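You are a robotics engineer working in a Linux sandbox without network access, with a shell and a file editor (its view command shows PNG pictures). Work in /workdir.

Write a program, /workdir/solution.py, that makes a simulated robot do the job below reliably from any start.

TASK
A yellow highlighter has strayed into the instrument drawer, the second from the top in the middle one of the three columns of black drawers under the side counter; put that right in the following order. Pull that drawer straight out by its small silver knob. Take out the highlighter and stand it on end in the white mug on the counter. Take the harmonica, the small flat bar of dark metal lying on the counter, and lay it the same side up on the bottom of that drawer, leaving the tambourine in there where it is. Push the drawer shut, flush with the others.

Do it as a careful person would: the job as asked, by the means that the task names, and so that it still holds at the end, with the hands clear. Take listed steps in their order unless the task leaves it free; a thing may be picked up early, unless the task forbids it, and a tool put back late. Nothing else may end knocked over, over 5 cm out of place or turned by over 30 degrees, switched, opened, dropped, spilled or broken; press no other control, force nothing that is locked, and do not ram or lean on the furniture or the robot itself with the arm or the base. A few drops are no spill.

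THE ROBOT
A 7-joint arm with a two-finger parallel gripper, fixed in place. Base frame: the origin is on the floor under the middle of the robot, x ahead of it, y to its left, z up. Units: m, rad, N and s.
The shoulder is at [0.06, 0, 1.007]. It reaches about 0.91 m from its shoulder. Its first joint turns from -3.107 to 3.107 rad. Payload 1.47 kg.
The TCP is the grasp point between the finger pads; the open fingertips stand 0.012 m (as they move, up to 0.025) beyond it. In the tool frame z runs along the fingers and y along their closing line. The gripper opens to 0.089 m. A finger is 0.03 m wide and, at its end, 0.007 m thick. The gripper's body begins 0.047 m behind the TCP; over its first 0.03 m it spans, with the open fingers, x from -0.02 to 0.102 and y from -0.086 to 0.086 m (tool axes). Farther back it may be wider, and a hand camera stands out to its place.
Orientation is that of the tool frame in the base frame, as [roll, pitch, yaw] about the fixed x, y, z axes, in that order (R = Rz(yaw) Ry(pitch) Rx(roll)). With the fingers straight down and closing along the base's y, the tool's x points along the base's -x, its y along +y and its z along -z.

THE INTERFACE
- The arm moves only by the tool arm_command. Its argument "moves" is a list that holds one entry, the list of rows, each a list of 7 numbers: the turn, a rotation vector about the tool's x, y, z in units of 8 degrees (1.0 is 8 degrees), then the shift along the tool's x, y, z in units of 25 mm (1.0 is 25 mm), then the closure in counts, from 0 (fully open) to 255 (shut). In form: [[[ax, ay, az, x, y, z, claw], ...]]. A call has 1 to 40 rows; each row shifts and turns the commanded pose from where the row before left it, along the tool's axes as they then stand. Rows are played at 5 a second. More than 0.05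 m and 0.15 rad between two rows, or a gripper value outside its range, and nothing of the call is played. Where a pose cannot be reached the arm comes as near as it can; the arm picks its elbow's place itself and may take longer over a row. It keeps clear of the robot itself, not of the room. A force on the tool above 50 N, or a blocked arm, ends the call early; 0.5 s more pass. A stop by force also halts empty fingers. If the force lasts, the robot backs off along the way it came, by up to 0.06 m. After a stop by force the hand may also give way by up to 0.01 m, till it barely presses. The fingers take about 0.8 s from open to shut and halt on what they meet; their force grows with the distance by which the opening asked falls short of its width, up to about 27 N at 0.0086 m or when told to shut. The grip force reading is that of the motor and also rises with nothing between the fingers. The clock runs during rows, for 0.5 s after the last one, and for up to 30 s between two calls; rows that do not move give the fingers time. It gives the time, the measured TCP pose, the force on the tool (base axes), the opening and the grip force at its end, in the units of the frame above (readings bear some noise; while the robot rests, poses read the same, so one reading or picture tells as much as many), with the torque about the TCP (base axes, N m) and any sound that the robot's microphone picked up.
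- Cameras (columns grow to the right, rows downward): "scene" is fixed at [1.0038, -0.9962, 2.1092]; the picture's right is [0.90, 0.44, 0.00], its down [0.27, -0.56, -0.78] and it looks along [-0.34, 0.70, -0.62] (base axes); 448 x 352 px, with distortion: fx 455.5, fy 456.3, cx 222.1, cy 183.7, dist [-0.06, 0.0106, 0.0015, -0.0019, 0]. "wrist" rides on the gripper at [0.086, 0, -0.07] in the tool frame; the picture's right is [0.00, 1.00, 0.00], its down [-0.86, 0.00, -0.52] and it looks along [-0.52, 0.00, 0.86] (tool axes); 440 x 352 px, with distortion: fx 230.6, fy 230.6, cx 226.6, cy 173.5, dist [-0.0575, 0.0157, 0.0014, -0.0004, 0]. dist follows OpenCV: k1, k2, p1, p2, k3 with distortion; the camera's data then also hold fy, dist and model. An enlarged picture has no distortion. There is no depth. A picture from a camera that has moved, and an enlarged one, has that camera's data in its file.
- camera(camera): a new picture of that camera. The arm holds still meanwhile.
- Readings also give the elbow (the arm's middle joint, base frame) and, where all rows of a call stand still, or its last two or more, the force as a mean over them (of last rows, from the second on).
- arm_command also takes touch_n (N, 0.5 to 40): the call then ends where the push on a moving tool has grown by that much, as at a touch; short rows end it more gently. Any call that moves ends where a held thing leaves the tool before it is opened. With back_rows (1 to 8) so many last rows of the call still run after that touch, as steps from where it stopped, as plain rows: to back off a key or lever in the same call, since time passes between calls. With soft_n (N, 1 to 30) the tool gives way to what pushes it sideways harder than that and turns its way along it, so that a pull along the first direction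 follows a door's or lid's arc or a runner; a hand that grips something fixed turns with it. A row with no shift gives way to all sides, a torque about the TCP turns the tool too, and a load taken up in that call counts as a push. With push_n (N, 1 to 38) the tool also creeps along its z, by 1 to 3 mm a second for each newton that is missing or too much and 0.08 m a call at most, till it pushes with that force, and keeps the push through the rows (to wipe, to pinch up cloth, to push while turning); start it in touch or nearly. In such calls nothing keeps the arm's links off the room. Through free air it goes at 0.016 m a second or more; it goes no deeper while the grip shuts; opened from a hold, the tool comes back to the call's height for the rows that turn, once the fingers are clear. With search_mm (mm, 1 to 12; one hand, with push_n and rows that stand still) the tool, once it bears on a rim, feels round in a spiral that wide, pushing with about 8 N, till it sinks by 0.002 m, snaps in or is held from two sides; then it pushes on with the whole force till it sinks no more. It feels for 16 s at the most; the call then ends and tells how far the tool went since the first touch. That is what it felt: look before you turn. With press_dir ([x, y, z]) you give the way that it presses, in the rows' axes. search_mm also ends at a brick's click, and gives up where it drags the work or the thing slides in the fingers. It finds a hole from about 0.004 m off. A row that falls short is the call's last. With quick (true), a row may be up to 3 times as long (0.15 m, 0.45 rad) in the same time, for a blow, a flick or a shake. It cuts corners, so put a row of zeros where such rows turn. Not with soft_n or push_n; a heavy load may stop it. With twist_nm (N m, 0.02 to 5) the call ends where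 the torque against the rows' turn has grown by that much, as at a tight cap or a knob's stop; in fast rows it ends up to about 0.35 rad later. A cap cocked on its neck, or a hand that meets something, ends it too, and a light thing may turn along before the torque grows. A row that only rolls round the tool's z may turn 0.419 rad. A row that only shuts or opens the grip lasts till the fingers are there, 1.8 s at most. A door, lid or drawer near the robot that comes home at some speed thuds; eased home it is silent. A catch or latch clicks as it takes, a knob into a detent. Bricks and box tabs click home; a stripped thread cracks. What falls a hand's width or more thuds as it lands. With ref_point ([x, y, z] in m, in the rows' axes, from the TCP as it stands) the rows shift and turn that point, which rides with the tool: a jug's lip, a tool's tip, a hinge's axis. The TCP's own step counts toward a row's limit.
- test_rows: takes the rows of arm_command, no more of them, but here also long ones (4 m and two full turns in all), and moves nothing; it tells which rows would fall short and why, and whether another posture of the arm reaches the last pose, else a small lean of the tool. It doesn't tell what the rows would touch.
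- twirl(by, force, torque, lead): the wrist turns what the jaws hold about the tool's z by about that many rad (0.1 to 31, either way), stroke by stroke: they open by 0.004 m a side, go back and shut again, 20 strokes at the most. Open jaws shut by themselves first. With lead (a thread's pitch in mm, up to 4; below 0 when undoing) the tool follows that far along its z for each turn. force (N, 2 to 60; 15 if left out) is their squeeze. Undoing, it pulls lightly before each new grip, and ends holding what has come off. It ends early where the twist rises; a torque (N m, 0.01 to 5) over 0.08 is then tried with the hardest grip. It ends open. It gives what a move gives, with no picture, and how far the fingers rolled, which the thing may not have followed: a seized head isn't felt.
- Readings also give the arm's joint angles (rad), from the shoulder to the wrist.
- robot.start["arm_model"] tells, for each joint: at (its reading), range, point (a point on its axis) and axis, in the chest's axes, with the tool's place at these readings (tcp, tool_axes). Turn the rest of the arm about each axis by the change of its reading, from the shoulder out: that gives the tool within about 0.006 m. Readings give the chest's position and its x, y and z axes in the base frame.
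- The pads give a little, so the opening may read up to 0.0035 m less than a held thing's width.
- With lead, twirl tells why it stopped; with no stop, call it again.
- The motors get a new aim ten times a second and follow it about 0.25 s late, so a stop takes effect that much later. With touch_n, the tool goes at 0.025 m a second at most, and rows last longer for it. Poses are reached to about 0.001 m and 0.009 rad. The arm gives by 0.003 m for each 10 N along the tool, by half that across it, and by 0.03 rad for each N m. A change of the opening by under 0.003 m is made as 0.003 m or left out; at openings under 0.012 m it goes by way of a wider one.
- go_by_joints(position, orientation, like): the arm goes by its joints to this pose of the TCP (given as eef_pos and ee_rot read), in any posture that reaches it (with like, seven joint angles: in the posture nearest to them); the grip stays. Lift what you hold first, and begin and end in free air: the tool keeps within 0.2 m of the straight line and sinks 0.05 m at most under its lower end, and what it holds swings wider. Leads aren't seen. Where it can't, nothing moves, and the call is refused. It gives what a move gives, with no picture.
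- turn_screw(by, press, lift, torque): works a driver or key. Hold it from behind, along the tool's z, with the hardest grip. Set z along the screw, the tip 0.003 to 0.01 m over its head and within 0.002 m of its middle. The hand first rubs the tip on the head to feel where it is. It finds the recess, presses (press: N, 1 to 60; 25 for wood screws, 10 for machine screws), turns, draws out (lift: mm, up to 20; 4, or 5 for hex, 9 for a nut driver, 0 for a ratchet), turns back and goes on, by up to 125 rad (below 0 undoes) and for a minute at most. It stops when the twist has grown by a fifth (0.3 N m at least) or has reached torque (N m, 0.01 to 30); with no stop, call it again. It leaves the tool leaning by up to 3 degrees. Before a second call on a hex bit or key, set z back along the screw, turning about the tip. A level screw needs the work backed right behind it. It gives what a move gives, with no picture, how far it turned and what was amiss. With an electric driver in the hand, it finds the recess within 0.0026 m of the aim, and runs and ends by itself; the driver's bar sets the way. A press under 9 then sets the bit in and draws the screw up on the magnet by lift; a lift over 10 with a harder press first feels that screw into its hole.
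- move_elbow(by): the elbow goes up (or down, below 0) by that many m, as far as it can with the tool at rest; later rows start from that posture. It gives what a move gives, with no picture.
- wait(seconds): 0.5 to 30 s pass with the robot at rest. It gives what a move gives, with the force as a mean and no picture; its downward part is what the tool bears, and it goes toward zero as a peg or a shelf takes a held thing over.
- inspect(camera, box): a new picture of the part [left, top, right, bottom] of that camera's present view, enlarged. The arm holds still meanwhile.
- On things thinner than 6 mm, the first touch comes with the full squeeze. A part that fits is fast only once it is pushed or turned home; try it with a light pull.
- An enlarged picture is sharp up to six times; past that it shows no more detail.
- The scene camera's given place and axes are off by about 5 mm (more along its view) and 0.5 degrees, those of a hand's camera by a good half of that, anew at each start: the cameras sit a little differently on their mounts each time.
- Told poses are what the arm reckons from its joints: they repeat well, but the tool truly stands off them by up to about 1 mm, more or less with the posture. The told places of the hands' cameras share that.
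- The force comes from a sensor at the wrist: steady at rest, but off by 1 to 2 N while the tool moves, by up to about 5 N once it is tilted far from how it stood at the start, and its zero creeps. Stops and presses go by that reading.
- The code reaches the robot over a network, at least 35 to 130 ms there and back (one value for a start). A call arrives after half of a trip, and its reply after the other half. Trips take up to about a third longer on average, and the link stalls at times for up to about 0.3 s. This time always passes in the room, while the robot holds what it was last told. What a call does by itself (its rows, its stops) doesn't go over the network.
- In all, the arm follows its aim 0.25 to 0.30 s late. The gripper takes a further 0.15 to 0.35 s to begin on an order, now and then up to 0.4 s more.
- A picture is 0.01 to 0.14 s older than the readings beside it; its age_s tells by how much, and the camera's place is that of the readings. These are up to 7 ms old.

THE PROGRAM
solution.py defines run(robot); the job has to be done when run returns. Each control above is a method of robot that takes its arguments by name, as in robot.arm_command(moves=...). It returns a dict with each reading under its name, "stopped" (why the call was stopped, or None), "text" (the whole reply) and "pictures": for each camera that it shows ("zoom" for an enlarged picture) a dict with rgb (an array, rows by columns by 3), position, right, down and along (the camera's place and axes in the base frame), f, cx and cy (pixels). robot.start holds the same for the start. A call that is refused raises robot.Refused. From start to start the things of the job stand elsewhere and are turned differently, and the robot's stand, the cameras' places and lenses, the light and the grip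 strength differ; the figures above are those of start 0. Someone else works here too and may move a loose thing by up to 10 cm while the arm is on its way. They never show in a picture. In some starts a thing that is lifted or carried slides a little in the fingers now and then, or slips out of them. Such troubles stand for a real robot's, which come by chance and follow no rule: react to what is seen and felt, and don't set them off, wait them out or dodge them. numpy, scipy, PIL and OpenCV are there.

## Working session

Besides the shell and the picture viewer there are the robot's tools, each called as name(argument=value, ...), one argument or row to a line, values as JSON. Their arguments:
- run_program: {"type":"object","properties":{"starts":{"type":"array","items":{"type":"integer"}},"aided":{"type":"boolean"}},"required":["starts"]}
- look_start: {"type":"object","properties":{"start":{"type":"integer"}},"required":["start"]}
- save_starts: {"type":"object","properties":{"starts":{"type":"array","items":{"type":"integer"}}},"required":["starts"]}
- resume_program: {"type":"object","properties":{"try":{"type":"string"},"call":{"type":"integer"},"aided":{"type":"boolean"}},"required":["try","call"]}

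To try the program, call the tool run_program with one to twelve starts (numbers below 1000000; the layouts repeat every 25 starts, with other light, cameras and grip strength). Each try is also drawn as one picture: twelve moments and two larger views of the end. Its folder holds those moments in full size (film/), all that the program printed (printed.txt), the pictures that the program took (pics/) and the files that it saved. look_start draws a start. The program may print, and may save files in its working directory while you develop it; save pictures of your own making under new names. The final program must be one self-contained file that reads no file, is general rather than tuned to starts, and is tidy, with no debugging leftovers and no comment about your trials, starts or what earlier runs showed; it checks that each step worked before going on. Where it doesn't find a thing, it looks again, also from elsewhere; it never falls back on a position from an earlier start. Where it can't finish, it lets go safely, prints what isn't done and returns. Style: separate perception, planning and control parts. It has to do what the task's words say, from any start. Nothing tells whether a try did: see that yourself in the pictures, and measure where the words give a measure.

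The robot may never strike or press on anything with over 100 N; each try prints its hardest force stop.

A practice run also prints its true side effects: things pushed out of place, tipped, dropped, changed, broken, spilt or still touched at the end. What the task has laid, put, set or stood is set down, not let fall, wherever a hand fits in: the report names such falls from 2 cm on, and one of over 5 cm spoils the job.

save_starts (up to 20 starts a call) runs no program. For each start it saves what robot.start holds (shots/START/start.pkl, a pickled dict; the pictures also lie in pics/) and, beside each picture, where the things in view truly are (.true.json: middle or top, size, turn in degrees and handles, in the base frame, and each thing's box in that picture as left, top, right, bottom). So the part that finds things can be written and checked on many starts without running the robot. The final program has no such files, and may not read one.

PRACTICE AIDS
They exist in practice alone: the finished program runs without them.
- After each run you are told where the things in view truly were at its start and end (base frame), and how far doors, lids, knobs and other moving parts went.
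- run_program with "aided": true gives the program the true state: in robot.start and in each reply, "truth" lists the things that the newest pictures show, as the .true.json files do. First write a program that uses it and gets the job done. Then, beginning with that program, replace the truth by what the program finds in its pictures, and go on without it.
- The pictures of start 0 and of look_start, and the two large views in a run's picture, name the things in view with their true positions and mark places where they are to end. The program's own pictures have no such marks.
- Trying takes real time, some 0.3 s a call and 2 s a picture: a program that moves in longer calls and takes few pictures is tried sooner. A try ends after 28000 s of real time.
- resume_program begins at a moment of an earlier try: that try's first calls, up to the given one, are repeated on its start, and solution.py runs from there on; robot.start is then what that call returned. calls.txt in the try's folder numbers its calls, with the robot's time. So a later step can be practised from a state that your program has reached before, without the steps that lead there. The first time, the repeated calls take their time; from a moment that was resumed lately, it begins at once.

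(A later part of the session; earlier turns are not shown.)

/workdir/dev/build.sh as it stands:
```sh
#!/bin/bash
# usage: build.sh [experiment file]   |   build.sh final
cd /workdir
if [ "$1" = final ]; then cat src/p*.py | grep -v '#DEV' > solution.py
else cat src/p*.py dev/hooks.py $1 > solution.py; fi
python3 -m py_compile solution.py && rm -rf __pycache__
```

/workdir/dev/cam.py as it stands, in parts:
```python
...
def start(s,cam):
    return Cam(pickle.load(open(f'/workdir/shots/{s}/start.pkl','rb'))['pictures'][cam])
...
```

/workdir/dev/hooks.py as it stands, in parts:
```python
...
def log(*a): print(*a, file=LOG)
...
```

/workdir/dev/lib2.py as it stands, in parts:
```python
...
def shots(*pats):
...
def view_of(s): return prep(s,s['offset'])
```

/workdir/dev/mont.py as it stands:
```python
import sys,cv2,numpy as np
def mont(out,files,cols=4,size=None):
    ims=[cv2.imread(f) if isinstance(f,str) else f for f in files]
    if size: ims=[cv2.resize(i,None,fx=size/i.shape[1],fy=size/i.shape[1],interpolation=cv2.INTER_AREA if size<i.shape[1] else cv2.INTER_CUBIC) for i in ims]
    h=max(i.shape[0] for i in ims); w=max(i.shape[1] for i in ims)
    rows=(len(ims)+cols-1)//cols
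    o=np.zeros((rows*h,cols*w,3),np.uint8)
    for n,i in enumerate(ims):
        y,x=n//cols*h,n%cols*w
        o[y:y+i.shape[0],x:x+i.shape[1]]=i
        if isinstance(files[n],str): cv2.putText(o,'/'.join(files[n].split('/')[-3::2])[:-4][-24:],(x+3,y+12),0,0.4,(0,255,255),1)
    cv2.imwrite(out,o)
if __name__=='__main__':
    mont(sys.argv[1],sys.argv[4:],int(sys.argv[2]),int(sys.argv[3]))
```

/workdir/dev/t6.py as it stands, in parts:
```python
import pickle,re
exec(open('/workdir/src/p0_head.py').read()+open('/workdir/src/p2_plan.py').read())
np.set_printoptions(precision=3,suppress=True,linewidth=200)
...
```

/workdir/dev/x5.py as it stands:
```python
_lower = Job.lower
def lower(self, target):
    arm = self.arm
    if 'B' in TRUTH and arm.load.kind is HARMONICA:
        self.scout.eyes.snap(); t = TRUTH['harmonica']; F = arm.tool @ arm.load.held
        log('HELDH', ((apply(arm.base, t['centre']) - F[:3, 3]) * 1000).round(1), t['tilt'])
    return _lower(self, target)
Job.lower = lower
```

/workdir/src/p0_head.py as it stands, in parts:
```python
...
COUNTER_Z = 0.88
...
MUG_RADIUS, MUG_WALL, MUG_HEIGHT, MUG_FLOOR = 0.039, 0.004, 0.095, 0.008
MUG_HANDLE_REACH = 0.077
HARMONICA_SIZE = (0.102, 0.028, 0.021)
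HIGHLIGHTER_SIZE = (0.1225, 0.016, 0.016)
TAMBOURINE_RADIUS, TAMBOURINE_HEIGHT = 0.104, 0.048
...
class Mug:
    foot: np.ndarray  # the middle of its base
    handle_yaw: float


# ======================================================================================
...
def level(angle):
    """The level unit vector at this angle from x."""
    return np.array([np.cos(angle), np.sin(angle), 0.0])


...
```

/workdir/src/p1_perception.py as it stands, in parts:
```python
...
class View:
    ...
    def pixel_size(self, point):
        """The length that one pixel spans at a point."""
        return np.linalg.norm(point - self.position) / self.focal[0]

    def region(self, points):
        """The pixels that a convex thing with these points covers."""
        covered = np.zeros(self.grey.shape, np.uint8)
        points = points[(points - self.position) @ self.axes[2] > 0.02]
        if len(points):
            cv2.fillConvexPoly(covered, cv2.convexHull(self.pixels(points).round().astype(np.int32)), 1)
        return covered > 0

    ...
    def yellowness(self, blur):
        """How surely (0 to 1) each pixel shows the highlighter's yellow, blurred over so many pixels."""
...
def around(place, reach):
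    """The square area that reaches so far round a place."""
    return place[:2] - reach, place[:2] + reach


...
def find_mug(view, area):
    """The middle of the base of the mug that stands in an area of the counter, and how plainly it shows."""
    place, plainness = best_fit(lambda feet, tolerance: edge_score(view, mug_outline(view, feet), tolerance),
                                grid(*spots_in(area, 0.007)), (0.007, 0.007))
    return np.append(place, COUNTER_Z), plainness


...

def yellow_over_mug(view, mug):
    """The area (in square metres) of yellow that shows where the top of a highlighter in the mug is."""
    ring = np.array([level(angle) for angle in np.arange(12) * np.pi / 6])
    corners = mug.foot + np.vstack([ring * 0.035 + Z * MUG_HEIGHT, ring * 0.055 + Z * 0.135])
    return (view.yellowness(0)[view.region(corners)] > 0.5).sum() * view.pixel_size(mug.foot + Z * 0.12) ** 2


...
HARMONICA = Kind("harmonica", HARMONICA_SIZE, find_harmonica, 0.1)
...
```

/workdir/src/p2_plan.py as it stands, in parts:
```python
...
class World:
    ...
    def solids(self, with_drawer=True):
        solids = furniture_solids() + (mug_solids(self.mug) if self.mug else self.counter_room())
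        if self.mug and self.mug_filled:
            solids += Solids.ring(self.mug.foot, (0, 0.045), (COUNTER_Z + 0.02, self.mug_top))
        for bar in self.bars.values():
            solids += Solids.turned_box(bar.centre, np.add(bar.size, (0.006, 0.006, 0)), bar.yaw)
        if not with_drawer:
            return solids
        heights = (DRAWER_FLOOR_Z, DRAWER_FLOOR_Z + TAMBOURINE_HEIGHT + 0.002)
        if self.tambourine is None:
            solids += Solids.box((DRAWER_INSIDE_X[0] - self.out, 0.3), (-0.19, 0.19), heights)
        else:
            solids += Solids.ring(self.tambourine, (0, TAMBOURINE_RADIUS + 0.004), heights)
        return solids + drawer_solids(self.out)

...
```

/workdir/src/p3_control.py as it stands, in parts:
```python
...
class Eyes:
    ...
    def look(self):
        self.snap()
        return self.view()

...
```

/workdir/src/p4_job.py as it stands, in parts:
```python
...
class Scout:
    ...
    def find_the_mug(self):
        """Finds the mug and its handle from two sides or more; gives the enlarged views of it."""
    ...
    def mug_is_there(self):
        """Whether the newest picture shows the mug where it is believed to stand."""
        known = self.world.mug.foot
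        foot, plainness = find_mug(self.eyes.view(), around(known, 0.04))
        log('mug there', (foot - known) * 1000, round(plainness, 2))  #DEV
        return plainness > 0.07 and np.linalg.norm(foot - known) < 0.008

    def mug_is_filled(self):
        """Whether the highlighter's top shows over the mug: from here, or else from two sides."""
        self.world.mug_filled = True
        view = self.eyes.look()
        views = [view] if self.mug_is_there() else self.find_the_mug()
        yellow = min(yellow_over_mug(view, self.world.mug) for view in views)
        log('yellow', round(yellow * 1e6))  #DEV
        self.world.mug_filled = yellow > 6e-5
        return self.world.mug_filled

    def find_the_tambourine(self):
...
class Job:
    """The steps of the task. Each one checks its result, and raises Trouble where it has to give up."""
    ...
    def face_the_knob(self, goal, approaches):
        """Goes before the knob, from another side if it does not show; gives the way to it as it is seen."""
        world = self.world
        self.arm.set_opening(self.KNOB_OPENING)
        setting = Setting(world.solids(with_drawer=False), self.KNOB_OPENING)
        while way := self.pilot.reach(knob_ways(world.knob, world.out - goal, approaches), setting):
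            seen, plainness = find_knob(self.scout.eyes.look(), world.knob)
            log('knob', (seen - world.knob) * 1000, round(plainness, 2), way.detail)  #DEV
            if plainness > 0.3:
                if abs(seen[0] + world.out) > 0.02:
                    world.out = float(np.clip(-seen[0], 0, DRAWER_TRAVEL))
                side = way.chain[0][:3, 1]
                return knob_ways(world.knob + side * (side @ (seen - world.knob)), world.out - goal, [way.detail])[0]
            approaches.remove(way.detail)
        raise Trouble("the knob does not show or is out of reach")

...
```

```bash
cd /workdir; ls runs | tail -40 | tr '\n' ' '; echo; ls runs/019* | head -30; cat dev/lib2.py; cat dev/t29.py; cat dev/t37.py; cat dev/sum.py
```

```text
011_start37 011_start5 011_start6 011_start8 012_start34 012_start37 012_start38 012_start39 014_start1 015_start0 015_start10 015_start4 015_start7 015_start8 015_start9 016_start2 016_start3 016_start5 016_start6 016_start7 016_start9 017_start11 017_start12 017_start13 017_start14 017_start25 017_start26 017_start27 017_start28 017_start29 017_start30 017_start31 017_start32 018_start33 018_start34 018_start36 018_start37 019_start35 019_start38 019_start39 
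runs/019_start35:
calls.txt
film
film.png
log.txt
pics
printed.txt
shots.pkl
solution.py

runs/019_start38:
calls.txt
film
film.png
log.txt
pics
printed.txt
shots.pkl
solution.py

runs/019_start39:
calls.txt
film
film.png
log.txt
pics
printed.txt
shots.pkl
solution.py
from lib import *
def log(*a): pass
def shots(*pats):
    for p in pats:
        for f in sorted(glob.glob(f'/workdir/runs/{p}*/shots.pkl')):
            S=pickle.load(open(f,'rb')); T={}
            for s in S:
                B=s['base']; dy=np.arctan2(B[1,0],B[0,0])
                for t in s['truth'] or []:
                    t=dict(t)
                    if 'centre' in t: t['c']=apply(B,t['centre'])
                    if 'yaw' in t: t['y']=np.radians(t['yaw'])+dy
                    T[t['name']]=t
                s['T']=dict(T)
            if S: yield f.split('/')[-2],S
def view_of(s): return prep(s,s['offset'])
from lib2 import *
np.set_printoptions(precision=3)
seed=int(sys.argv[1]); N=int(sys.argv[2]); rng=np.random.default_rng(seed)
ST=[start_of(n) for n in range(15)]
def first(P,w,kind,holds,wanted):
    for i,(skew,play) in enumerate(GRASP_STYLES):
        se=Setting(w.solids(),kind.size[1]+play)
        ch=P.choices(grasp_ways(w.bars[kind],skew,holds),se,np.zeros(7),wanted=wanted,enough=1)
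        if ch: return i,ch[0][0]
    return None
for k in range(N):
    n=rng.integers(15); s,t=ST[n]; B=true_base_of(t)
    K=Kinematics(s); K.place_base(B); P=Planner(K)
    while True:
        mug=Mug(np.array([rng.uniform(.04,.25),rng.uniform(.13,.4),COUNTER_Z]),rng.uniform(-np.pi,np.pi))
        bar=Bar(np.array([rng.uniform(.02,.26),rng.uniform(.13,.4),COUNTER_Z+.0105]),rng.uniform(0,np.pi),HARMONICA_SIZE)
        pts=apply(bar.frame,grid(np.linspace(-.051,.051,11),(-.014,.014),[0.01]))
        gap=mug_solids(mug).distance(pts).min()
        if gap>0.018: break
    w=World(.26,mug,False,np.array([-.026,-.06])); w.bars[HARMONICA]=bar
    w.bars[HIGHLIGHTER]=Bar(np.array([-.075,.091,.512]),float(sys.argv[3]) if len(sys.argv)>3 else 0,HIGHLIGHTER_SIZE)
    t0=time.time()
    e=Errand(P,w,HIGHLIGHTER,END_HOLDS,lambda load: mug_ways(w.mug,load.held))
    a=first(P,w,HIGHLIGHTER,END_HOLDS,e.serves)
    del w.bars[HIGHLIGHTER]; w.mug_filled=True
    e=Errand(P,w,HARMONICA,MIDDLE_HOLDS,lambda load: lay_ways(load,DRAWER))
    b=first(P,w,HARMONICA,MIDDLE_HOLDS,e.serves); c=b or first(P,w,HARMONICA,MIDDLE_HOLDS,None)
    print('OK ' if a and b else 'REL' if a and c else 'BAD',n,B[:2,3],'mug',mug.foot[:2],round(mug.handle_yaw,2),'har',bar.centre[:2],round(bar.yaw,2),'gap',round(float(gap),3),'hl',a and (a[0],round(a[1].cost,1)),'h',c and (c[0],round(c[1].cost,1)),round(time.time()-t0,1),flush=True)
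from lib2 import *
exec(open('t30.py').read().split('for l in open')[0].split('np.set_printoptions(precision=3)')[1])
res=[]
H2=[(lean, along, 2.5*abs(lean)+50*abs(along)) for lean in np.linspace(-1.2,1.2,25) for along in (0,-.015,.015,-.03,.03,-.04,.04)]
for n,mf,my,bc,by in pickle.load(open(f'bad{sys.argv[1]}.pkl','rb'))[1][:60]:
    s,t=ST[n]; B=true_base_of(t); K=Kinematics(s); K.place_base(B); P=Planner(K)
    mug=Mug(mf,my); bar=Bar(bc,by,HARMONICA_SIZE); r={}
    for filled in (True,False):
        w=World(.26,mug,filled,np.array([-.026,-.06])); free=w.solids(); w.bars[HARMONICA]=bar; room=w.solids()
        test=lambda styles,tilt,holds=MIDDLE_HOLDS: any(P.choices(tilted(bar,a,holds,tilt,b),Setting(room,.028+b),np.zeros(7),enough=1) for a,b in styles)
        f='F' if filled else 'E'
        r[f+'skew']=test(GRASP_STYLES,0)
        r[f+'fine']=r[f+'skew'] or test(GRASP_STYLES,0,H2)
        r[f+'tilt.2']=r[f+'skew'] or test(GRASP_STYLES[:4],.2)
        r[f+'tilt.2s']=r[f+'skew'] or test(GRASP_STYLES[1:3],.2)
        pw=[]
        for heading, lean in itertools.product(np.radians(np.arange(-100, 101, 20)), (-0.9, -0.6,-.3, 0.3, 0.6, 0.9)):
          for al in (-.035,0,.035):
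            axes = hand_axes(heading + np.pi * (lean < 0), lean); edge = (np.sign(lean) * PAD_HALF_WIDTH, 0, fingertip_reach(0))
            press = pose(bar.centre+level(by)*al + Z * bar.size[2] / 2 - axes @ edge, axes); pw.append(Way([shifted(press,Z*.04),press],abs(al),al))
        r[f+'press']=r[f+'skew'] or bool(P.choices([x for x in pw if x.detail==0],Setting(free,0),np.zeros(7),enough=1))
        r[f+'pressend']=r[f+'press'] or bool(P.choices(pw,Setting(free,0),np.zeros(7),enough=1))
    res.append(r); pickle.dump(res,open(f'/tmp/res{sys.argv[1]}.pkl','wb'))
import sys,glob,re,numpy as np
for pat in sys.argv[1:]:
  for d in sorted(glob.glob(f'/workdir/runs/{pat}*')):
    try: L=open(d+'/log.txt').read().split('\n')
    except FileNotFoundError: continue
    num=lambda l:[float(x) for x in re.findall(r'-?\d+\.?\d*(?:e-?\d+)?',l.replace('np.float64','').replace('array',''))]
    def f(prefix): return [num(l[len(prefix):]) for l in L if l.startswith(prefix)]
    o=[d.split('/')[-1][4:]]
    for e in f('ERR fine'): o.append(f'cab {e[0]:.0f},{e[1]:.0f},{e[2]}')
    o.append('mug '+'/'.join(f'{e[-1]:.2f}' for e in f('mug [')))
    o.append('han '+'/'.join(f'{e[-1]:.2f}' for e in f('handle')))
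    for k in ('mug','highlighter','held','harmonica'):
        E=f('ERR '+k)
        if E: o.append('E'+k[:4]+' '+'/'.join(f'{np.linalg.norm(e[:-1]):.0f},{abs(e[-1]):.0f}' for e in E))
    o.append('H '+'/'.join(f'{e[-1]:.2f}' for e in f('harmonica ')))
    o.append('there '+'/'.join(f'{e[-1]:.2f}' for e in f('bar there')+f('mug there')))
    o.append('chg '+'/'.join(f'{e[0]*1e3:.0f},{e[1]*1e3:.0f},{np.degrees(e[2]):.0f}' for e in f('held change')))
    o.append('low '+'/'.join(f'{e[-1]:.0f}' for e in f('lowered')))
    o.append('HH '+'/'.join(l[6:].replace(' ','_') for l in L if l.startswith('HELDH'))+' T%d'%sum(l.startswith('TRUTH') for l in L))
    o.append('grasp '+'/'.join(f'{e[0]},{e[2]*1e3:.0f},{e[-1]}' for e in f('grasp')[1:]))
    o.append('out '+'/'.join(f'{e[0]*1e3:.1f}' for e in f('out')))
    o.append(f"go {sum(l.startswith('go ') for l in L)} rt {sum(l.startswith(' route') for l in L)} none {sum(l.startswith(' route None') or l.startswith('go 0') for l in L)} cpu {f('cpu')[-1][0]:.0f}" if f('cpu') else 'NOEND')
    odd=set(re.sub(r'\d+','#',l.split('] ')[-1])[:70] for l in L if l.startswith('   t=') and not l.rstrip().endswith(']') and 'changed by as much' not in l)|set(l[l.rindex("['"):][:90] for l in L if l.startswith('   t=') and "['" in l)
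    print(' '.join(o),*odd)
```

```bash
cd /workdir; cat dev/lib.py; dev/build.sh; cat > dev/t39.py <<'EOF'
from lib2 import *
ring = np.array([level(angle) for angle in np.arange(12) * np.pi / 6])
ims=[]
for name,S in shots('015','016','017','018','019'):
    for s in S:
        if s['tag']=='mug_is_filled':
            T=s['T']; v=view_of(s)
            foot=T['mug']['c']-0.019*level(T['mug']['y']); foot[2]=COUNTER_Z
            foot,pl=find_mug(v,around(foot,0.01))
            wide=v.region(foot+np.vstack([ring*0.035+Z*MUG_HEIGHT, ring*0.055+Z*0.135]))
            slim=v.region(foot+np.vstack([ring*0.018+Z*0.02, ring*0.018+Z*0.135]))
            top=v.region(foot+np.vstack([ring*0.018+Z*0.12, ring*0.018+Z*0.135]))
            y=v.yellowness(0)>0.5; a=v.pixel_size(foot+Z*.12)**2*1e6
            print(name,'tilt',T['highlighter']['tilt'],'off',((T['highlighter']['c']-foot)[:2]*1000).round(1),'wide %.0f outside %.0f top %.0f'%((y&wide).sum()*a,(y&wide&~slim).sum()*a,(y&top).sum()*a))
            im=v.rgb.astype(np.uint8).copy()
            for r,c in ((wide,(255,0,0)),(slim,(0,255,0))):
                cs,_=cv2.findContours(r.astype(np.uint8),cv2.RETR_EXTERNAL,cv2.CHAIN_APPROX_NONE); cv2.drawContours(im,cs,-1,c,1)
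            ims.append(im[20:320,70:370])
ims=ims[:24]
while len(ims)%6: ims.append(ims[0]*0)
cv2.imwrite('/workdir/pics/filled.png',np.vstack([np.hstack(ims[i:i+6]) for i in range(0,len(ims),6)])[...,::-1])
EOF
cd dev; python3 t39.py
```

```text
import sys,pickle,json,glob,time,os
import numpy as np, cv2
sys.path.insert(0,'/workdir/dev')
from mont import mont
for f in sorted(glob.glob('/workdir/src/p[012]*.py')): exec(compile(open(f).read(),f,'exec'),globals())
np.set_printoptions(precision=1,suppress=True,linewidth=200)
def log(*a): print(*a)
def true_base_of(t):
    dr=t['centre second drawer']; k=np.array(dr['handles'][0]); a=-unit(dr['axis']); k=k+a*dr['now']
    return np.linalg.inv(pose([k[0],k[1],0],np.column_stack([a,np.cross(Z,a),Z])))
def start_of(n):
    s=pickle.load(open(f'/workdir/shots/{n}/start.pkl','rb'))
    t={x['name']:x for c in ['scene','wrist'] for x in json.load(open(f'/workdir/shots/{n}/pics/000_{c}.true.json'))['things']}
    return s,t
def runs(*pats):
    for p in pats:
        for f in sorted(glob.glob(f'/workdir/runs/{p}*/shots.pkl')):
            S=pickle.load(open(f,'rb')); T={}
            for s in S:
                B=s['base']; dy=np.arctan2(B[1,0],B[0,0]); s['seen']=set()
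                for t in s['truth'] or []:
                    t=dict(t); s['seen'].add(t['name'])
                    if 'centre' in t: t['c']=apply(B,t['centre'])
                    if 'yaw' in t: t['y']=np.radians(t['yaw'])+dy
                    T[t['name']]=t
                s['T']=dict(T); s['view']=View(s['pic'],B)
            if S: yield f.split('/')[-2],{s['tag']:s for s in S}
def tmug(s):
    t=s['T']['mug']; c=t['c']-0.019*level(t['y']); c[2]=COUNTER_Z; return Mug(c,t['y'])
def tharm(s):
    t=s['T']['harmonica']; c=t['c'].copy(); c[2]=(COUNTER_Z if c[2]>.8 else DRAWER_FLOOR_Z)+.0105; return Bar(c,t['y'],HARMONICA_SIZE)
def bgr(v): return v.rgb[:,:,::-1].astype(np.uint8).copy()
def ferr(F): return np.array([F[0,3]*1000,F[1,3]*1000,np.degrees(np.arctan2(F[1,0],F[0,0]))])
def toolview(s,off=0):
    v=View(s['pic'],np.linalg.inv(s['tool'])@s['base'],off); return v
def prep(s,off=np.zeros(3),tool=False):
    T=np.eye(4) if tool else s['tool']
    v=toolview(s,off) if tool else View(s['pic'],s['base'],s['tool'][:3,:3]@off); b=finger_balls(s['reading']['width'])
    if 'scene' not in s['tag']:
        for f in np.split(b,2): v.hide_balls(np.column_stack([apply(T,f[:,:3]),f[:,3]+.002]))
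    return v
def dang(a,b,per=360): return (np.degrees(a-b)+per/2)%per-per/2
def draw(v,outline,im=None,col=(0,255,0)):
    im=bgr(v) if im is None else im
    for p,w in zip(v.pixels(outline[0][0]),outline[2][0]):
        if abs(w)>.01 and v.holds(p): im[int(round(p[1])),int(round(p[0]))]=col if w>0 else (0,0,255)
    return im
015_start0 tilt 180 off [5.3 1.1] wide 264 outside 0 top 264
015_start10 tilt 180 off [ 2.9 -0.6] wide 284 outside 0 top 284
015_start4 tilt 180 off [0.5 1.2] wide 265 outside 0 top 265
015_start7 tilt 180 off [ 3.3 -0.8] wide 247 outside 0 top 247
015_start8 tilt 180 off [ 2.2 -3.5] wide 305 outside 0 top 305
015_start9 tilt 180 off [ 4.  -0.8] wide 278 outside 0 top 278
016_start2 tilt 180 off [5.  2.8] wide 271 outside 0 top 271
016_start3 tilt 180 off [ 2.7 -2.4] wide 235 outside 0 top 235
016_start5 tilt 180 off [ 0.2 -1.5] wide 269 outside 0 top 269
016_start6 tilt 180 off [6.5 0.1] wide 254 outside 0 top 254
016_start7 tilt 180 off [0.7 0.8] wide 264 outside 0 top 264
016_start9 tilt 180 off [ 2.3 -2.3] wide 285 outside 0 top 285
017_start11 tilt 180 off [ 3.1 -1.5] wide 287 outside 0 top 287
017_start12 tilt 180 off [-0.5 -2.9] wide 298 outside 0 top 298
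017_start13 tilt 180 off [ 2.9 -1. ] wide 284 outside 0 top 284
017_start14 tilt 180 off [1.2 0.9] wide 280 outside 0 top 280
017_start25 tilt 180 off [ 4.2 -0.1] wide 256 outside 0 top 256
017_start26 tilt 180 off [ 3.  -4.9] wide 286 outside 0 top 286
017_start27 tilt 180 off [5.5 0. ] wide 270 outside 0 top 270
017_start28 tilt 180 off [-0.4  0.9] wide 231 outside 0 top 231
017_start29 tilt 180 off [6.4 1. ] wide 275 outside 0 top 275
017_start30 tilt 180 off [ 2.5 -2.2] wide 258 outside 0 top 258
017_start31 tilt 180 off [2.4 0.7] wide 260 outside 0 top 260
017_start32 tilt 180 off [ 4.9 -2.8] wide 236 outside 0 top 236
018_start33 tilt 180 off [ 3.7 -3.1] wide 284 outside 0 top 284
018_start34 tilt 180 off [ 1.8 -2.3] wide 286 outside 0 top 286
018_start36 tilt 180 off [ 0.9 -1. ] wide 285 outside 0 top 285
018_start37 tilt 180 off [2.1 1.5] wide 287 outside 0 top 287
019_start35 tilt 180 off [ 1.5 -1.8] wide 277 outside 0 top 277
019_start38 tilt 180 off [ 2.2 -1.6] wide 280 outside 0 top 280
019_start39 tilt 158 off [-15.1  12.2] wide 437 outside 0 top 0
```

View /workdir/pics/filled.png

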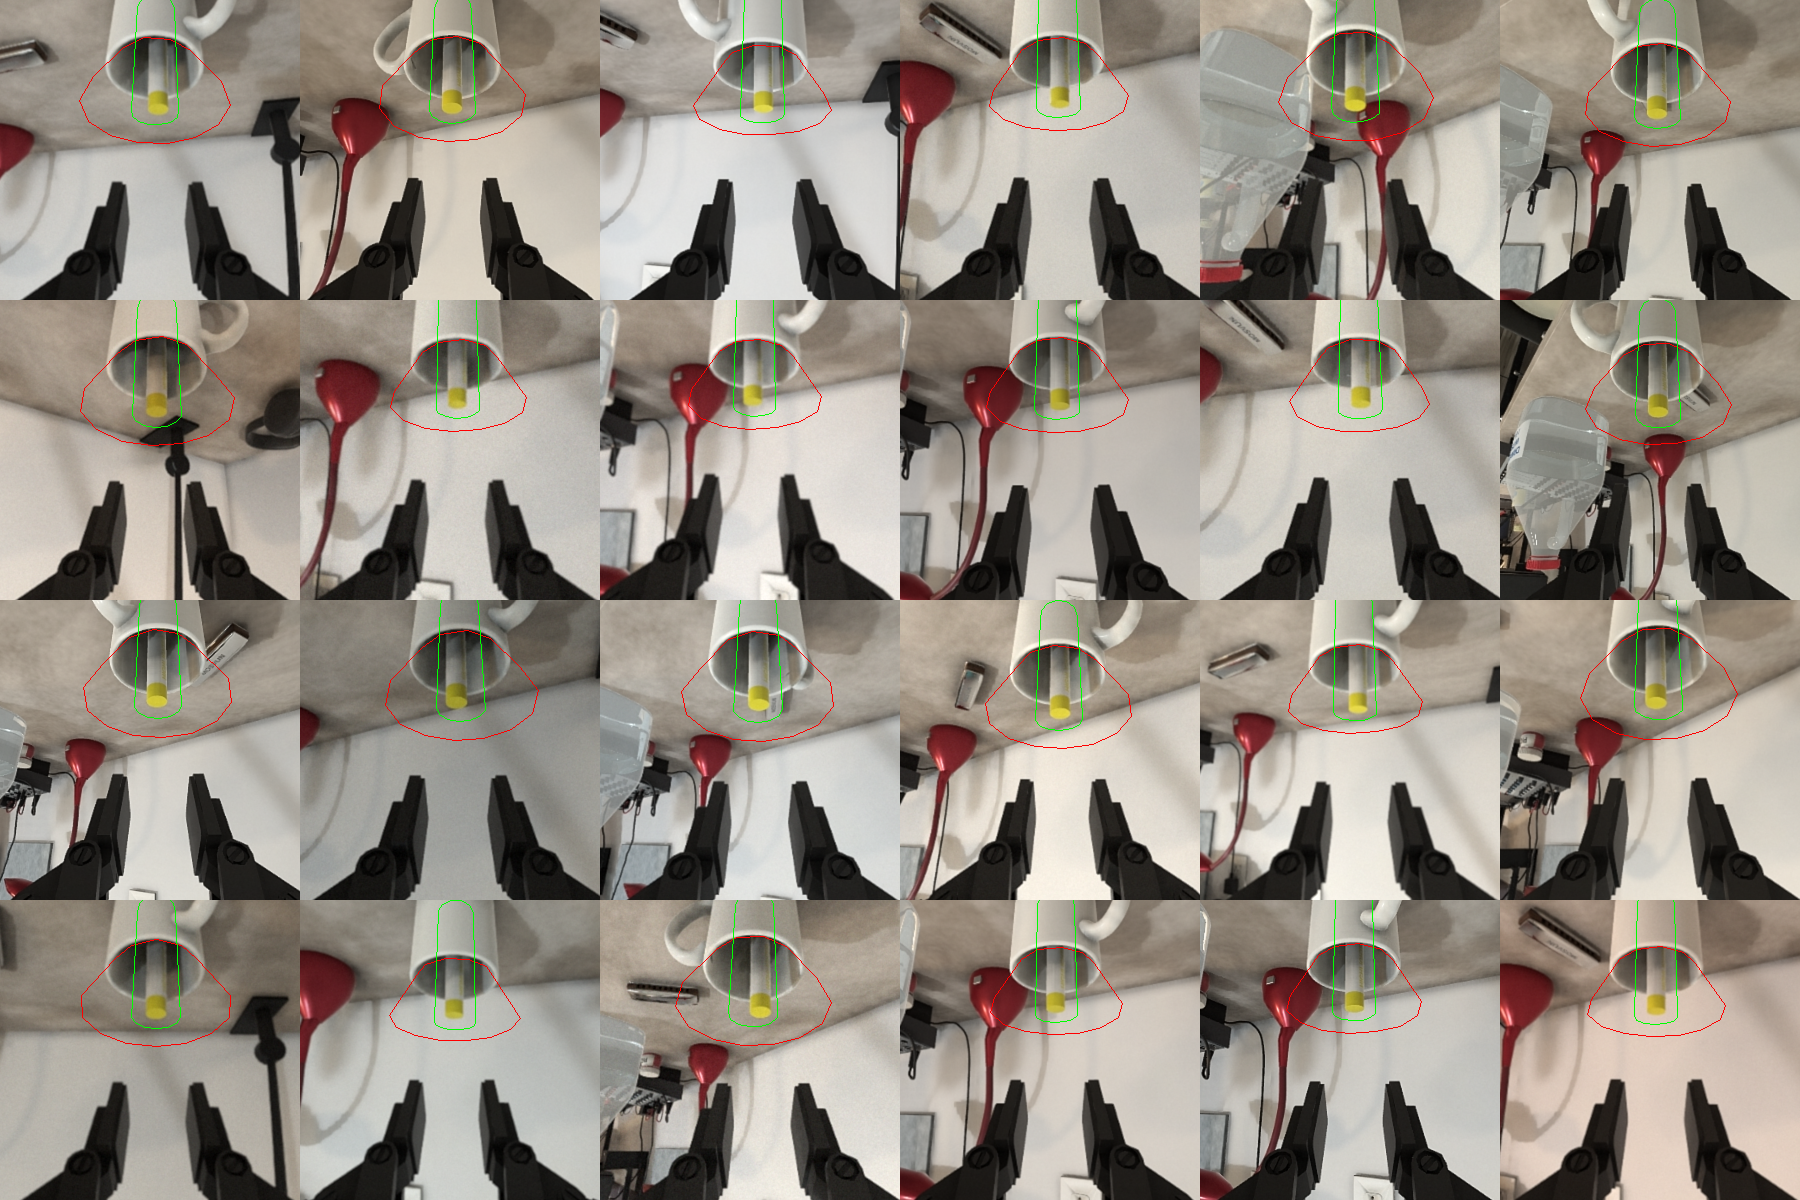

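```bash
cd /workdir; cp -r src src_v4; python3 - <<'EOF'
import re
def sub(f,a,b):
    s=open(f).read(); assert s.count(a)==1,(f,a,s.count(a)); open(f,'w').write(s.replace(a,b))
sub('src/p0_head.py',"""MUG_HANDLE_REACH = 0.077
""","""MUG_HANDLE_REACH = 0.077
UPRIGHT_SPREAD, LEANING_SPREAD = 0.018, 0.045  # how far from the mug's axis the highlighter in it reaches
""")
sub('src/p0_head.py',"""    handle_yaw: float
""","""    handle_yaw: float
    spread: float = LEANING_SPREAD
""")
sub('src/p1_perception.py','''def yellow_over_mug(view, mug):
    """The area (in square metres) of yellow that shows where the top of a highlighter in the mug is."""
    ring = np.array([level(angle) for angle in np.arange(12) * np.pi / 6])
    corners = mug.foot + np.vstack([ring * 0.035 + Z * MUG_HEIGHT, ring * 0.055 + Z * 0.135])
    return (view.yellowness(0)[view.region(corners)] > 0.5).sum() * view.pixel_size(mug.foot + Z * 0.12) ** 2
''','''def highlighter_spread(view, mug):
    """How far from the mug's axis the highlighter in it reaches, by its yellow top; 0 if that does not show."""
    ring = np.array([level(angle) for angle in np.arange(12) * np.pi / 6])

    def yellow_area(*circles):
        region = view.region(mug.foot + np.vstack([ring * radius + Z * height for radius, height in circles]))
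        return (view.yellowness(0)[region] > 0.5).sum() * view.pixel_size(mug.foot + Z * 0.12) ** 2

    anywhere = yellow_area((MUG_RADIUS - MUG_WALL, MUG_HEIGHT), (LEANING_SPREAD + 0.01, 0.135))
    upright = yellow_area((UPRIGHT_SPREAD, 0.12), (UPRIGHT_SPREAD, 0.135))
    log('yellow', round(anywhere * 1e6), round(upright * 1e6))  #DEV
    if anywhere < 6e-5:
        return 0
    return UPRIGHT_SPREAD if upright > 0.95 * anywhere else LEANING_SPREAD
''')
sub('src/p2_plan.py',"Solids.ring(self.mug.foot, (0, 0.045), (COUNTER_Z + 0.02, self.mug_top))","Solids.ring(self.mug.foot, (0, self.mug.spread), (COUNTER_Z + 0.02, self.mug_top))")
sub('src/p4_job.py','''        self.world.mug_filled = True
        view = self.eyes.look()
        views = [view] if self.mug_is_there() else self.find_the_mug()
        yellow = min(yellow_over_mug(view, self.world.mug) for view in views)
        log('yellow', round(yellow * 1e6))  #DEV
        self.world.mug_filled = yellow > 6e-5
        return self.world.mug_filled
''','''        world = self.world
        world.mug_filled = True
        view = self.eyes.look()
        views = [view] if self.mug_is_there() else self.find_the_mug()
        spreads = [highlighter_spread(view, world.mug) for view in views]
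        world.mug_filled = all(spreads)
        if world.mug_filled:
            world.mug.spread = max(spreads)
        return world.mug_filled
''')
EOF
cat > dev/x8.py <<'EOF'
# forces unusual knob approaches and grasp styles, by a number that depends on the start
def _variant(robot):
    return int(abs(robot.start['pictures']['scene']['f']) * 1000) 
_init = Job.__init__
V = {}
def init(self, robot):
    _init(self, robot); V['n'] = _variant(robot); log('VARIANT', V['n'])
Job.__init__ = init
_ftk = Job.face_the_knob
def face_the_knob(self, goal, approaches):
    n = V['n']; opts = [[(0.27, l) for l in (0.55, 0.7, 0.85, 1.0)], [(-0.27, l) for l in (0.55, 0.7, 0.85, 1.0)], [(0, 1.2), (0.27, 1.2), (-0.27, 1.2)], [(0, 1.4), (0.27, 1.4), (-0.27, 1.4)]]
    try: return _ftk(self, goal, list(opts[(n + (goal == 0) * 2) % 4]))
    except Trouble:
        log('FORCED approach failed'); return _ftk(self, goal, approaches)
Job.face_the_knob = face_the_knob
_gtb = Job.go_to_bar
ALL = GRASP_STYLES
def go_to_bar(self, kind, holds, wanted=None):
    global GRASP_STYLES
    GRASP_STYLES = ALL[3 + (V['n'] // 4) % 2:][:1] + ALL if kind is HARMONICA else ALL
    return _gtb(self, kind, holds, wanted)
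Job.go_to_bar = go_to_bar
EOF
cat dev/x8.py dev/x5.py > dev/x8b.py; dev/build.sh dev/x8b.py
```

```text
(no output)
```

run_program(
  starts=[50,51,52,53,54,55],
  aided=true,
)

```text
start 50: the program ran to its end; ended at 221 s after 92 calls; force stops 0; side effects: none; picture: runs/020_start50/film.png
truly, at the start (base frame, m): centre second drawer middle [0.745, 0.362, 0.547], slid to 0.0 (shut 0.0, open 0.26); mug middle [0.408, 0.583, 0.927], turned 164.0 degrees; harmonica middle [0.586, 0.457, 0.89], turned 135.0 degrees
truly, at the end (base frame, m): centre second drawer middle [0.745, 0.362, 0.547], slid to -0.0 (shut 0.0, open 0.26); highlighter middle [0.423, 0.578, 0.955], turned 72.0 degrees; mug middle [0.408, 0.583, 0.927], turned 164.0 degrees; harmonica middle [0.674, 0.419, 0.514], turned -45.0 degrees; water jug middle [0.726, 0.281, 1.01], turned -45.0 degrees; microphone channel fader middle [0.809, 0.124, 0.939], slid to -0.0 (shut 0.0, open 0.056); guitar channel fader middle [0.832, 0.103, 0.939], slid to -0.0 (shut 0.0, open 0.056); keys channel fader middle [0.855, 0.082, 0.939], slid to -0.0 (shut 0.0, open 0.056); lid middle [0.727, 0.28, 1.137], turned -45.0 degrees; computer channel fader middle [0.878, 0.061, 0.939], slid to -0.0 (shut 0.0, open 0.056); centre first drawer middle [0.746, 0.363, 0.725], slid to 0.0 (shut 0.0, open 0.26); microphone cable middle [0.861, 0.232, 1.023]
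truly, parts that move: centre second drawer slides from 0 (shut) to 260 (open) mm: 0 at the start, 0 to 260 on the way, -0 at the end; microphone channel fader slides from 0 (shut) to 56 (open) mm: -0 at the start, -0 to -0 on the way, -0 at the end; guitar channel fader slides from 0 (shut) to 56 (open) mm: -0 at the start, -0 to -0 on the way, -0 at the end; keys channel fader slides from 0 (shut) to 56 (open) mm: -0 at the start, -0 to -0 on the way, -0 at the end; centre first drawer slides from 0 (shut) to 260 (open) mm: 0 at the start, 0 to 0 on the way, 0 at the end; computer channel fader slides from 0 (shut) to 56 (open) mm: -0 at the start, -0 to -0 on the way, -0 at the end; microphone send knob turns from 0 (shut) to 270 (open) degrees: 135 at the start, 135 to 135 on the way, 135 at the end; aux channel fader slides from 0 (shut) to 56 (open) mm: -0 at the start, -0 to -0 on the way, -0 at the end
Done: the highlighter stands in the mug, and the harmonica lies in the shut drawer.

start 51: the program ran to its end; ended at 227 s after 93 calls; force stops 0; side effects: none; picture: runs/020_start51/film.png
truly, at the start (base frame, m): centre second drawer middle [0.745, 0.292, 0.547], slid to 0.0 (shut 0.0, open 0.26); mug middle [0.551, 0.539, 0.927], turned 157.0 degrees; harmonica middle [0.559, 0.313, 0.89], turned 53.0 degrees
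truly, at the end (base frame, m): centre second drawer middle [0.745, 0.292, 0.547], slid to 0.0 (shut 0.0, open 0.26); highlighter middle [0.569, 0.535, 0.955], turned 59.0 degrees; mug middle [0.551, 0.539, 0.927], turned 157.0 degrees; harmonica middle [0.728, 0.403, 0.514], turned 45.0 degrees; water jug middle [0.726, 0.211, 1.01], turned -45.0 degrees; microphone channel fader middle [0.809, 0.053, 0.939], slid to -0.0 (shut 0.0, open 0.056); guitar channel fader middle [0.832, 0.032, 0.939], slid to -0.0 (shut 0.0, open 0.056); keys channel fader middle [0.855, 0.012, 0.939], slid to -0.0 (shut 0.0, open 0.056); lid middle [0.727, 0.209, 1.137], turned -45.0 degrees; computer channel fader middle [0.878, -0.009, 0.939], slid to -0.0 (shut 0.0, open 0.056); centre first drawer middle [0.746, 0.292, 0.725], slid to 0.0 (shut 0.0, open 0.26)
truly, parts that move: centre second drawer slides from 0 (shut) to 260 (open) mm: 0 at the start, 0 to 260 on the way, 0 at the end; corner first drawer slides from 0 (shut) to 260 (open) mm: 0 at the start, 0 to 0 on the way, 0 at the end; centre first drawer slides from 0 (shut) to 260 (open) mm: 0 at the start, 0 to 0 on the way, 0 at the end; microphone channel fader slides from 0 (shut) to 56 (open) mm: -0 at the start, -0 to -0 on the way, -0 at the end; guitar channel fader slides from 0 (shut) to 56 (open) mm: -0 at the start, -0 to -0 on the way, -0 at the end; keys channel fader slides from 0 (shut) to 56 (open) mm: -0 at the start, -0 to -0 on the way, -0 at the end; computer channel fader slides from 0 (shut) to 56 (open) mm: -0 at the start, -0 to -0 on the way, -0 at the end; desk lamp button slides from 0 (shut) to 2 (open) mm: -0 at the start, -0 to -0 on the way, -0 at the end
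Done: the highlighter stands in the mug, and the harmonica lies in the shut drawer.

start 52: the program ran to its end; ended at 252 s after 101 calls; force stops 0; side effects: none; picture: runs/020_start52/film.png
truly, at the start (base frame, m): centre second drawer middle [0.675, 0.362, 0.547], slid to 0.0 (shut 0.0, open 0.26); mug middle [0.381, 0.599, 0.927], turned -168.0 degrees; harmonica middle [0.564, 0.491, 0.89], turned 17.0 degrees
truly, at the end (base frame, m): centre second drawer middle [0.675, 0.362, 0.547], slid to -0.0 (shut 0.0, open 0.26); highlighter middle [0.397, 0.601, 0.955], turned 86.0 degrees; mug middle [0.381, 0.599, 0.927], turned -168.0 degrees; harmonica middle [0.589, 0.433, 0.514], turned 135.0 degrees; water jug middle [0.655, 0.281, 1.01], turned -45.0 degrees; microphone channel fader middle [0.738, 0.124, 0.939], slid to -0.0 (shut 0.0, open 0.056); guitar channel fader middle [0.761, 0.103, 0.939], slid to -0.0 (shut 0.0, open 0.056); keys channel fader middle [0.784, 0.082, 0.939], slid to -0.0 (shut 0.0, open 0.056); lid middle [0.656, 0.28, 1.137], turned -45.0 degrees; computer channel fader middle [0.807, 0.061, 0.939], slid to -0.0 (shut 0.0, open 0.056); microphone pan knob middle [0.801, 0.193, 0.951], turned to 135.0 degrees (shut 0.0, open 270.0); centre first drawer middle [0.675, 0.363, 0.725], slid to 0.0 (shut 0.0, open 0.26); microphone cable middle [0.79, 0.232, 1.023]
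truly, parts that move: centre second drawer slides from 0 (shut) to 260 (open) mm: 0 at the start, 0 to 260 on the way, -0 at the end; microphone channel fader slides from 0 (shut) to 56 (open) mm: -0 at the start, -0 to -0 on the way, -0 at the end; guitar channel fader slides from 0 (shut) to 56 (open) mm: -0 at the start, -0 to -0 on the way, -0 at the end; keys channel fader slides from 0 (shut) to 56 (open) mm: -0 at the start, -0 to -0 on the way, -0 at the end; computer channel fader slides from 0 (shut) to 56 (open) mm: -0 at the start, -0 to -0 on the way, -0 at the end; microphone pan knob turns from 0 (shut) to 270 (open) degrees: 135 at the start, 135 to 135 on the way, 135 at the end; centre first drawer slides from 0 (shut) to 260 (open) mm: 0 at the start, 0 to 0 on the way, 0 at the end; guitar pan knob turns from 0 (shut) to 270 (open) degrees: 135 at the start, 135 to 135 on the way, 135 at the end
Done: the highlighter stands in the mug, and the harmonica lies in the shut drawer.

start 53: the program ran to its end; ended at 232 s after 101 calls; force stops 0; side effects: none; picture: runs/020_start53/film.png
truly, at the start (base frame, m): centre second drawer middle [0.71, 0.327, 0.547], slid to 0.0 (shut 0.0, open 0.26); mug middle [0.609, 0.556, 0.927], turned 44.0 degrees; harmonica middle [0.481, 0.565, 0.89], turned 5.0 degrees; lid middle [0.691, 0.245, 1.137], turned -45.0 degrees
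truly, at the end (base frame, m): centre second drawer middle [0.71, 0.327, 0.547], slid to 0.0 (shut 0.0, open 0.26); highlighter middle [0.599, 0.546, 0.955], turned 60.0 degrees; mug middle [0.609, 0.556, 0.927], turned 44.0 degrees; harmonica middle [0.63, 0.408, 0.514], turned 135.0 degrees; water jug middle [0.69, 0.246, 1.01], turned -45.0 degrees; microphone channel fader middle [0.774, 0.089, 0.939], slid to -0.0 (shut 0.0, open 0.056); guitar channel fader middle [0.797, 0.068, 0.939], slid to -0.0 (shut 0.0, open 0.056); lid middle [0.691, 0.245, 1.137], turned -45.0 degrees; keys channel fader middle [0.819, 0.047, 0.939], slid to -0.0 (shut 0.0, open 0.056); centre first drawer middle [0.71, 0.328, 0.725], slid to 0.0 (shut 0.0, open 0.26); computer channel fader middle [0.842, 0.026, 0.939], slid to -0.0 (shut 0.0, open 0.056); microphone cable middle [0.825, 0.197, 1.023]; guitar pan knob middle [0.859, 0.137, 0.951], turned to 135.0 degrees (shut 0.0, open 270.0); microphone send knob middle [0.857, 0.18, 0.957], turned to 135.0 degrees (shut 0.0, open 270.0); pick jar middle [0.836, 0.278, 0.905], turned -45.0 degrees; aux channel fader middle [0.865, 0.005, 0.939], slid to -0.0 (shut 0.0, open 0.056)
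truly, parts that move: centre second drawer slides from 0 (shut) to 260 (open) mm: 0 at the start, 0 to 260 on the way, 0 at the end; microphone channel fader slides from 0 (shut) to 56 (open) mm: -0 at the start, -0 to -0 on the way, -0 at the end; guitar channel fader slides from 0 (shut) to 56 (open) mm: -0 at the start, -0 to -0 on the way, -0 at the end; keys channel fader slides from 0 (shut) to 56 (open) mm: -0 at the start, -0 to -0 on the way, -0 at the end; centre first drawer slides from 0 (shut) to 260 (open) mm: 0 at the start, 0 to 0 on the way, 0 at the end; microphone pan knob turns from 0 (shut) to 270 (open) degrees: 135 at the start, 135 to 135 on the way, 135 at the end; computer channel fader slides from 0 (shut) to 56 (open) mm: -0 at the start, -0 to -0 on the way, -0 at the end; guitar pan knob turns from 0 (shut) to 270 (open) degrees: 135 at the start, 135 to 135 on the way, 135 at the end
Done: the highlighter stands in the mug, and the harmonica lies in the shut drawer.

start 54: the program ran to its end; ended at 212 s after 93 calls; force stops 0; side effects: none; picture: runs/020_start54/film.png
truly, at the start (base frame, m): centre second drawer middle [0.674, 0.292, 0.547], slid to 0.0 (shut 0.0, open 0.26); mug middle [0.398, 0.521, 0.927], turned -96.0 degrees; harmonica middle [0.53, 0.395, 0.89], turned -103.0 degrees; lid middle [0.656, 0.21, 1.137], turned -45.0 degrees
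truly, at the end (base frame, m): centre second drawer middle [0.674, 0.292, 0.547], slid to 0.0 (shut 0.0, open 0.26); highlighter middle [0.404, 0.545, 0.955], turned 70.0 degrees; mug middle [0.398, 0.521, 0.927], turned -96.0 degrees; harmonica middle [0.618, 0.353, 0.514], turned -45.0 degrees; water jug middle [0.655, 0.211, 1.01], turned -45.0 degrees; microphone channel fader middle [0.738, 0.054, 0.939], slid to -0.0 (shut 0.0, open 0.056); guitar channel fader middle [0.761, 0.033, 0.939], slid to -0.0 (shut 0.0, open 0.056); lid middle [0.656, 0.21, 1.137], turned -45.0 degrees; keys channel fader middle [0.784, 0.012, 0.939], slid to -0.0 (shut 0.0, open 0.056); centre first drawer middle [0.675, 0.292, 0.725], slid to 0.0 (shut 0.0, open 0.26); computer channel fader middle [0.807, -0.009, 0.939], slid to -0.0 (shut 0.0, open 0.056); microphone cable middle [0.79, 0.162, 1.023]; guitar pan knob middle [0.824, 0.102, 0.951], turned to 135.0 degrees (shut 0.0, open 270.0); pick jar middle [0.801, 0.243, 0.905], turned -45.0 degrees; lid middle [0.801, 0.243, 0.927], turned -45.0 degrees; aux channel fader middle [0.83, -0.03, 0.939], slid to -0.0 (shut 0.0, open 0.056)
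truly, parts that move: centre second drawer slides from 0 (shut) to 260 (open) mm: 0 at the start, 0 to 260 on the way, 0 at the end; microphone channel fader slides from 0 (shut) to 56 (open) mm: -0 at the start, -0 to -0 on the way, -0 at the end; guitar channel fader slides from 0 (shut) to 56 (open) mm: -0 at the start, -0 to -0 on the way, -0 at the end; keys channel fader slides from 0 (shut) to 56 (open) mm: -0 at the start, -0 to -0 on the way, -0 at the end; computer channel fader slides from 0 (shut) to 56 (open) mm: -0 at the start, -0 to -0 on the way, -0 at the end; aux channel fader slides from 0 (shut) to 56 (open) mm: -0 at the start, -0 to -0 on the way, -0 at the end; effects channel fader slides from 0 (shut) to 56 (open) mm: -0 at the start, -0 to -0 on the way, -0 at the end; desk lamp button slides from 0 (shut) to 2 (open) mm: -0 at the start, -0 to -0 on the way, -0 at the end
Done: the highlighter stands in the mug, and the harmonica lies in the shut drawer.

start 55: the program ran to its end; ended at 225 s after 91 calls; force stops 0; side effects: none; picture: runs/020_start55/film.png
truly, at the start (base frame, m): centre second drawer middle [0.71, 0.327, 0.547], slid to 0.0 (shut 0.0, open 0.26); mug middle [0.595, 0.469, 0.927], turned 157.0 degrees; harmonica middle [0.421, 0.438, 0.89], turned 176.0 degrees; lid middle [0.692, 0.245, 1.137], turned -45.0 degrees
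truly, at the end (base frame, m): centre second drawer middle [0.71, 0.327, 0.547], slid to 0.0 (shut 0.0, open 0.26); highlighter middle [0.615, 0.462, 0.955], turned 61.0 degrees; mug middle [0.595, 0.469, 0.927], turned 157.0 degrees; harmonica middle [0.661, 0.383, 0.514], turned 45.0 degrees; water jug middle [0.69, 0.246, 1.01], turned -45.0 degrees; microphone channel fader middle [0.774, 0.089, 0.939], slid to -0.0 (shut 0.0, open 0.056); guitar channel fader middle [0.797, 0.068, 0.939], slid to -0.0 (shut 0.0, open 0.056); keys channel fader middle [0.819, 0.047, 0.939], slid to -0.0 (shut 0.0, open 0.056); lid middle [0.692, 0.245, 1.137], turned -45.0 degrees; computer channel fader middle [0.842, 0.026, 0.939], slid to -0.0 (shut 0.0, open 0.056); centre first drawer middle [0.711, 0.328, 0.725], slid to 0.0 (shut 0.0, open 0.26); microphone cable middle [0.825, 0.197, 1.023]
truly, parts that move: centre second drawer slides from 0 (shut) to 260 (open) mm: 0 at the start, 0 to 260 on the way, 0 at the end; microphone channel fader slides from 0 (shut) to 56 (open) mm: -0 at the start, -0 to -0 on the way, -0 at the end; guitar channel fader slides from 0 (shut) to 56 (open) mm: -0 at the start, -0 to -0 on the way, -0 at the end; keys channel fader slides from 0 (shut) to 56 (open) mm: -0 at the start, -0 to -0 on the way, -0 at the end; computer channel fader slides from 0 (shut) to 56 (open) mm: -0 at the start, -0 to -0 on the way, -0 at the end; centre first drawer slides from 0 (shut) to 260 (open) mm: 0 at the start, 0 to 0 on the way, 0 at the end; desk lamp button slides from 0 (shut) to 2 (open) mm: -0 at the start, -0 to -0 on the way, -0 at the end; corner first drawer slides from 0 (shut) to 260 (open) mm: 0 at the start, 0 to 0 on the way, 0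 at the end
Done: the highlighter stands in the mug, and the harmonica lies in the shut drawer.
```

```bash
cd /workdir; python3 dev/sum.py 020; for d in runs/020*; do echo $d; grep -E '^(knob|FORCED|grasp|yellow|VARIANT)' $d/log.txt | cut -c1-120; done
```

```text
start50 cab -1,1,-0.2 mug 0.31/0.28 han 0.28 Emug 1,1 Ehigh 1,2/1,2 Eheld 3,2 Eharm 2,1/3,1/5,2 H 0.37/0.32 there 1.05/0.32/0.16/0.21 chg -2,2,1 low -0/3 HH [_0.8__0.5_-2.8]_0 T6 grasp 0.6,0,-0.39 out 259.9/-0.4 go 14 rt 14 none 0 cpu 24 ['heard: thud']
start51 cab -2,-1,0.1 mug 0.30/0.24 han 0.43 Emug 4,2 Ehigh 1,2/1,2 Eheld 1,1 Eharm 1,0/1,2/3,0 H 0.35/0.28 there 0.97/0.24/0.14/0.19 chg 0,0,-0 low -1/-0 HH [_3.__-0.1_-0.3]_0 T6 grasp 0.6,0,0.39 out 260.1/0.3 go 14 rt 16 none 0 cpu 21
start52 cab -0,1,-0.1 mug 0.25/0.28 han 0.27 Emug 2,0 Ehigh 0,1/2,2 Eheld 1,1 Eharm 2,0/1,0/2,0 H 0.33/0.36 there 1.01/0.30/0.14/0.22 chg 1,1,0 low -1/9 HH [_0.4_21.7_-5.3]_5 T6 grasp 0.8,12,-0.56 out 259.7/-0.8 go 14 rt 15 none 0 cpu 35
start53 cab 1,-3,0.0 mug 0.27/0.31/0.30/0.21 han 0.04/0.04/0.12 Emug 2,1 Ehigh 1,2/2,2 Eheld 2,2 Eharm 2,0/1,0/1,0 H 0.40/0.30 there 1.00/0.39/0.17/0.30 chg 3,1,2 low -2/7 HH [-0.6_20.2_-0.9]_0 T6 grasp 0.8,15,-0.2 out 260.1/-0.4 go 16 rt 16 none 0 cpu 22 ['heard: thud']
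start54 cab -1,-4,0.3 mug 0.26/0.26 han 0.12 Emug 4,0 Ehigh 1,2/1,2 Eheld 1,4 Eharm 1,1/3,3/6,2 H 0.37/0.33 there 0.99/0.22/0.14/0.23 chg 1,2,3 low -2/6 HH [_-0.7_-11.1__-5.3]_1 T6 grasp 0.8,-0,0.39 out 260.3/0.1 go 14 rt 14 none 0 cpu 24
start55 cab -2,1,0.1 mug 0.27/0.31 han 0.43 Emug 1,1 Ehigh 1,2/1,2 Eheld 1,2 Eharm 3,1/3,0/1,0 H 0.31/0.44 there 1.01/0.39/0.18/0.26 chg 2,0,2 low -1/1 HH [_0.7_-0.3_-0.3]_0 T6 grasp 0.8,0,0.0 out 260.4/0.7 go 14 rt 14 none 0 cpu 21
runs/020_start50
VARIANT 447200
knob [-1.42 -0.14 -1.  ] 0.51 (0.27, 1.0)
grasp 0 0.02 [ 0.0408 -0.      0.0266] 0.15
yellow 284 284
grasp 0.6 0.047 [0.     0.     0.0214] -0.39
knob [-0.    1.   -0.38] 0.56 (0, 1.2)
runs/020_start51
VARIANT 344600
knob [-4.12 -1.38  0.  ] 0.56 (0.27, 0.7)
grasp 0 0.02 [0.045  0.     0.0241] 0.1
yellow 269 269
grasp 0.6 0.047 [0.     0.     0.0214] 0.39
knob [-0.   -1.76  0.  ] 0.57 (0, 1.2)
runs/020_start52
VARIANT 344300
knob [0.12 1.12 0.  ] 0.56 (0.27, 0.85)
grasp 0 0.02 [0.0452 0.     0.0211] 0.05
yellow 271 271
grasp 0.8 0.06 [0.0124 0.     0.033 ] -0.56
knob [2.36 3.12 0.  ] 0.54 (0.27, 1.2)
runs/020_start53
VARIANT 345300
knob [-4.38 -2.76  0.  ] 0.56 (0.27, 0.85)
grasp 0 0.02 [0.045  0.     0.0241] 0.1
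yellow 247 247
grasp 0.8 0.06 [0.0147 0.     0.0215] -0.2
knob [ 1.62 -2.    0.  ] 0.57 (0.27, 1.2)
runs/020_start54
VARIANT 321500
knob [-1.88 -4.5  -0.38] 0.53 (0.27, 1.0)
grasp 0 0.02 [0.045  0.     0.0241] 0.1
yellow 270 270
grasp 0.8 0.06 [-0.      0.      0.0214] 0.39
knob [-0.64 -4.88  0.  ] 0.57 (0.27, 1.2)
runs/020_start55
VARIANT 451700
knob [-0.34  1.26 -1.  ] 0.55 (0.27, 0.85)
grasp 0 0.02 [ 0.045  -0.      0.0241] 0.1
yellow 266 266
grasp 0.8 0.06 [0.     0.     0.0154] 0.0
knob [-1.  1.  0.] 0.56 (0.27, 1.2)
```

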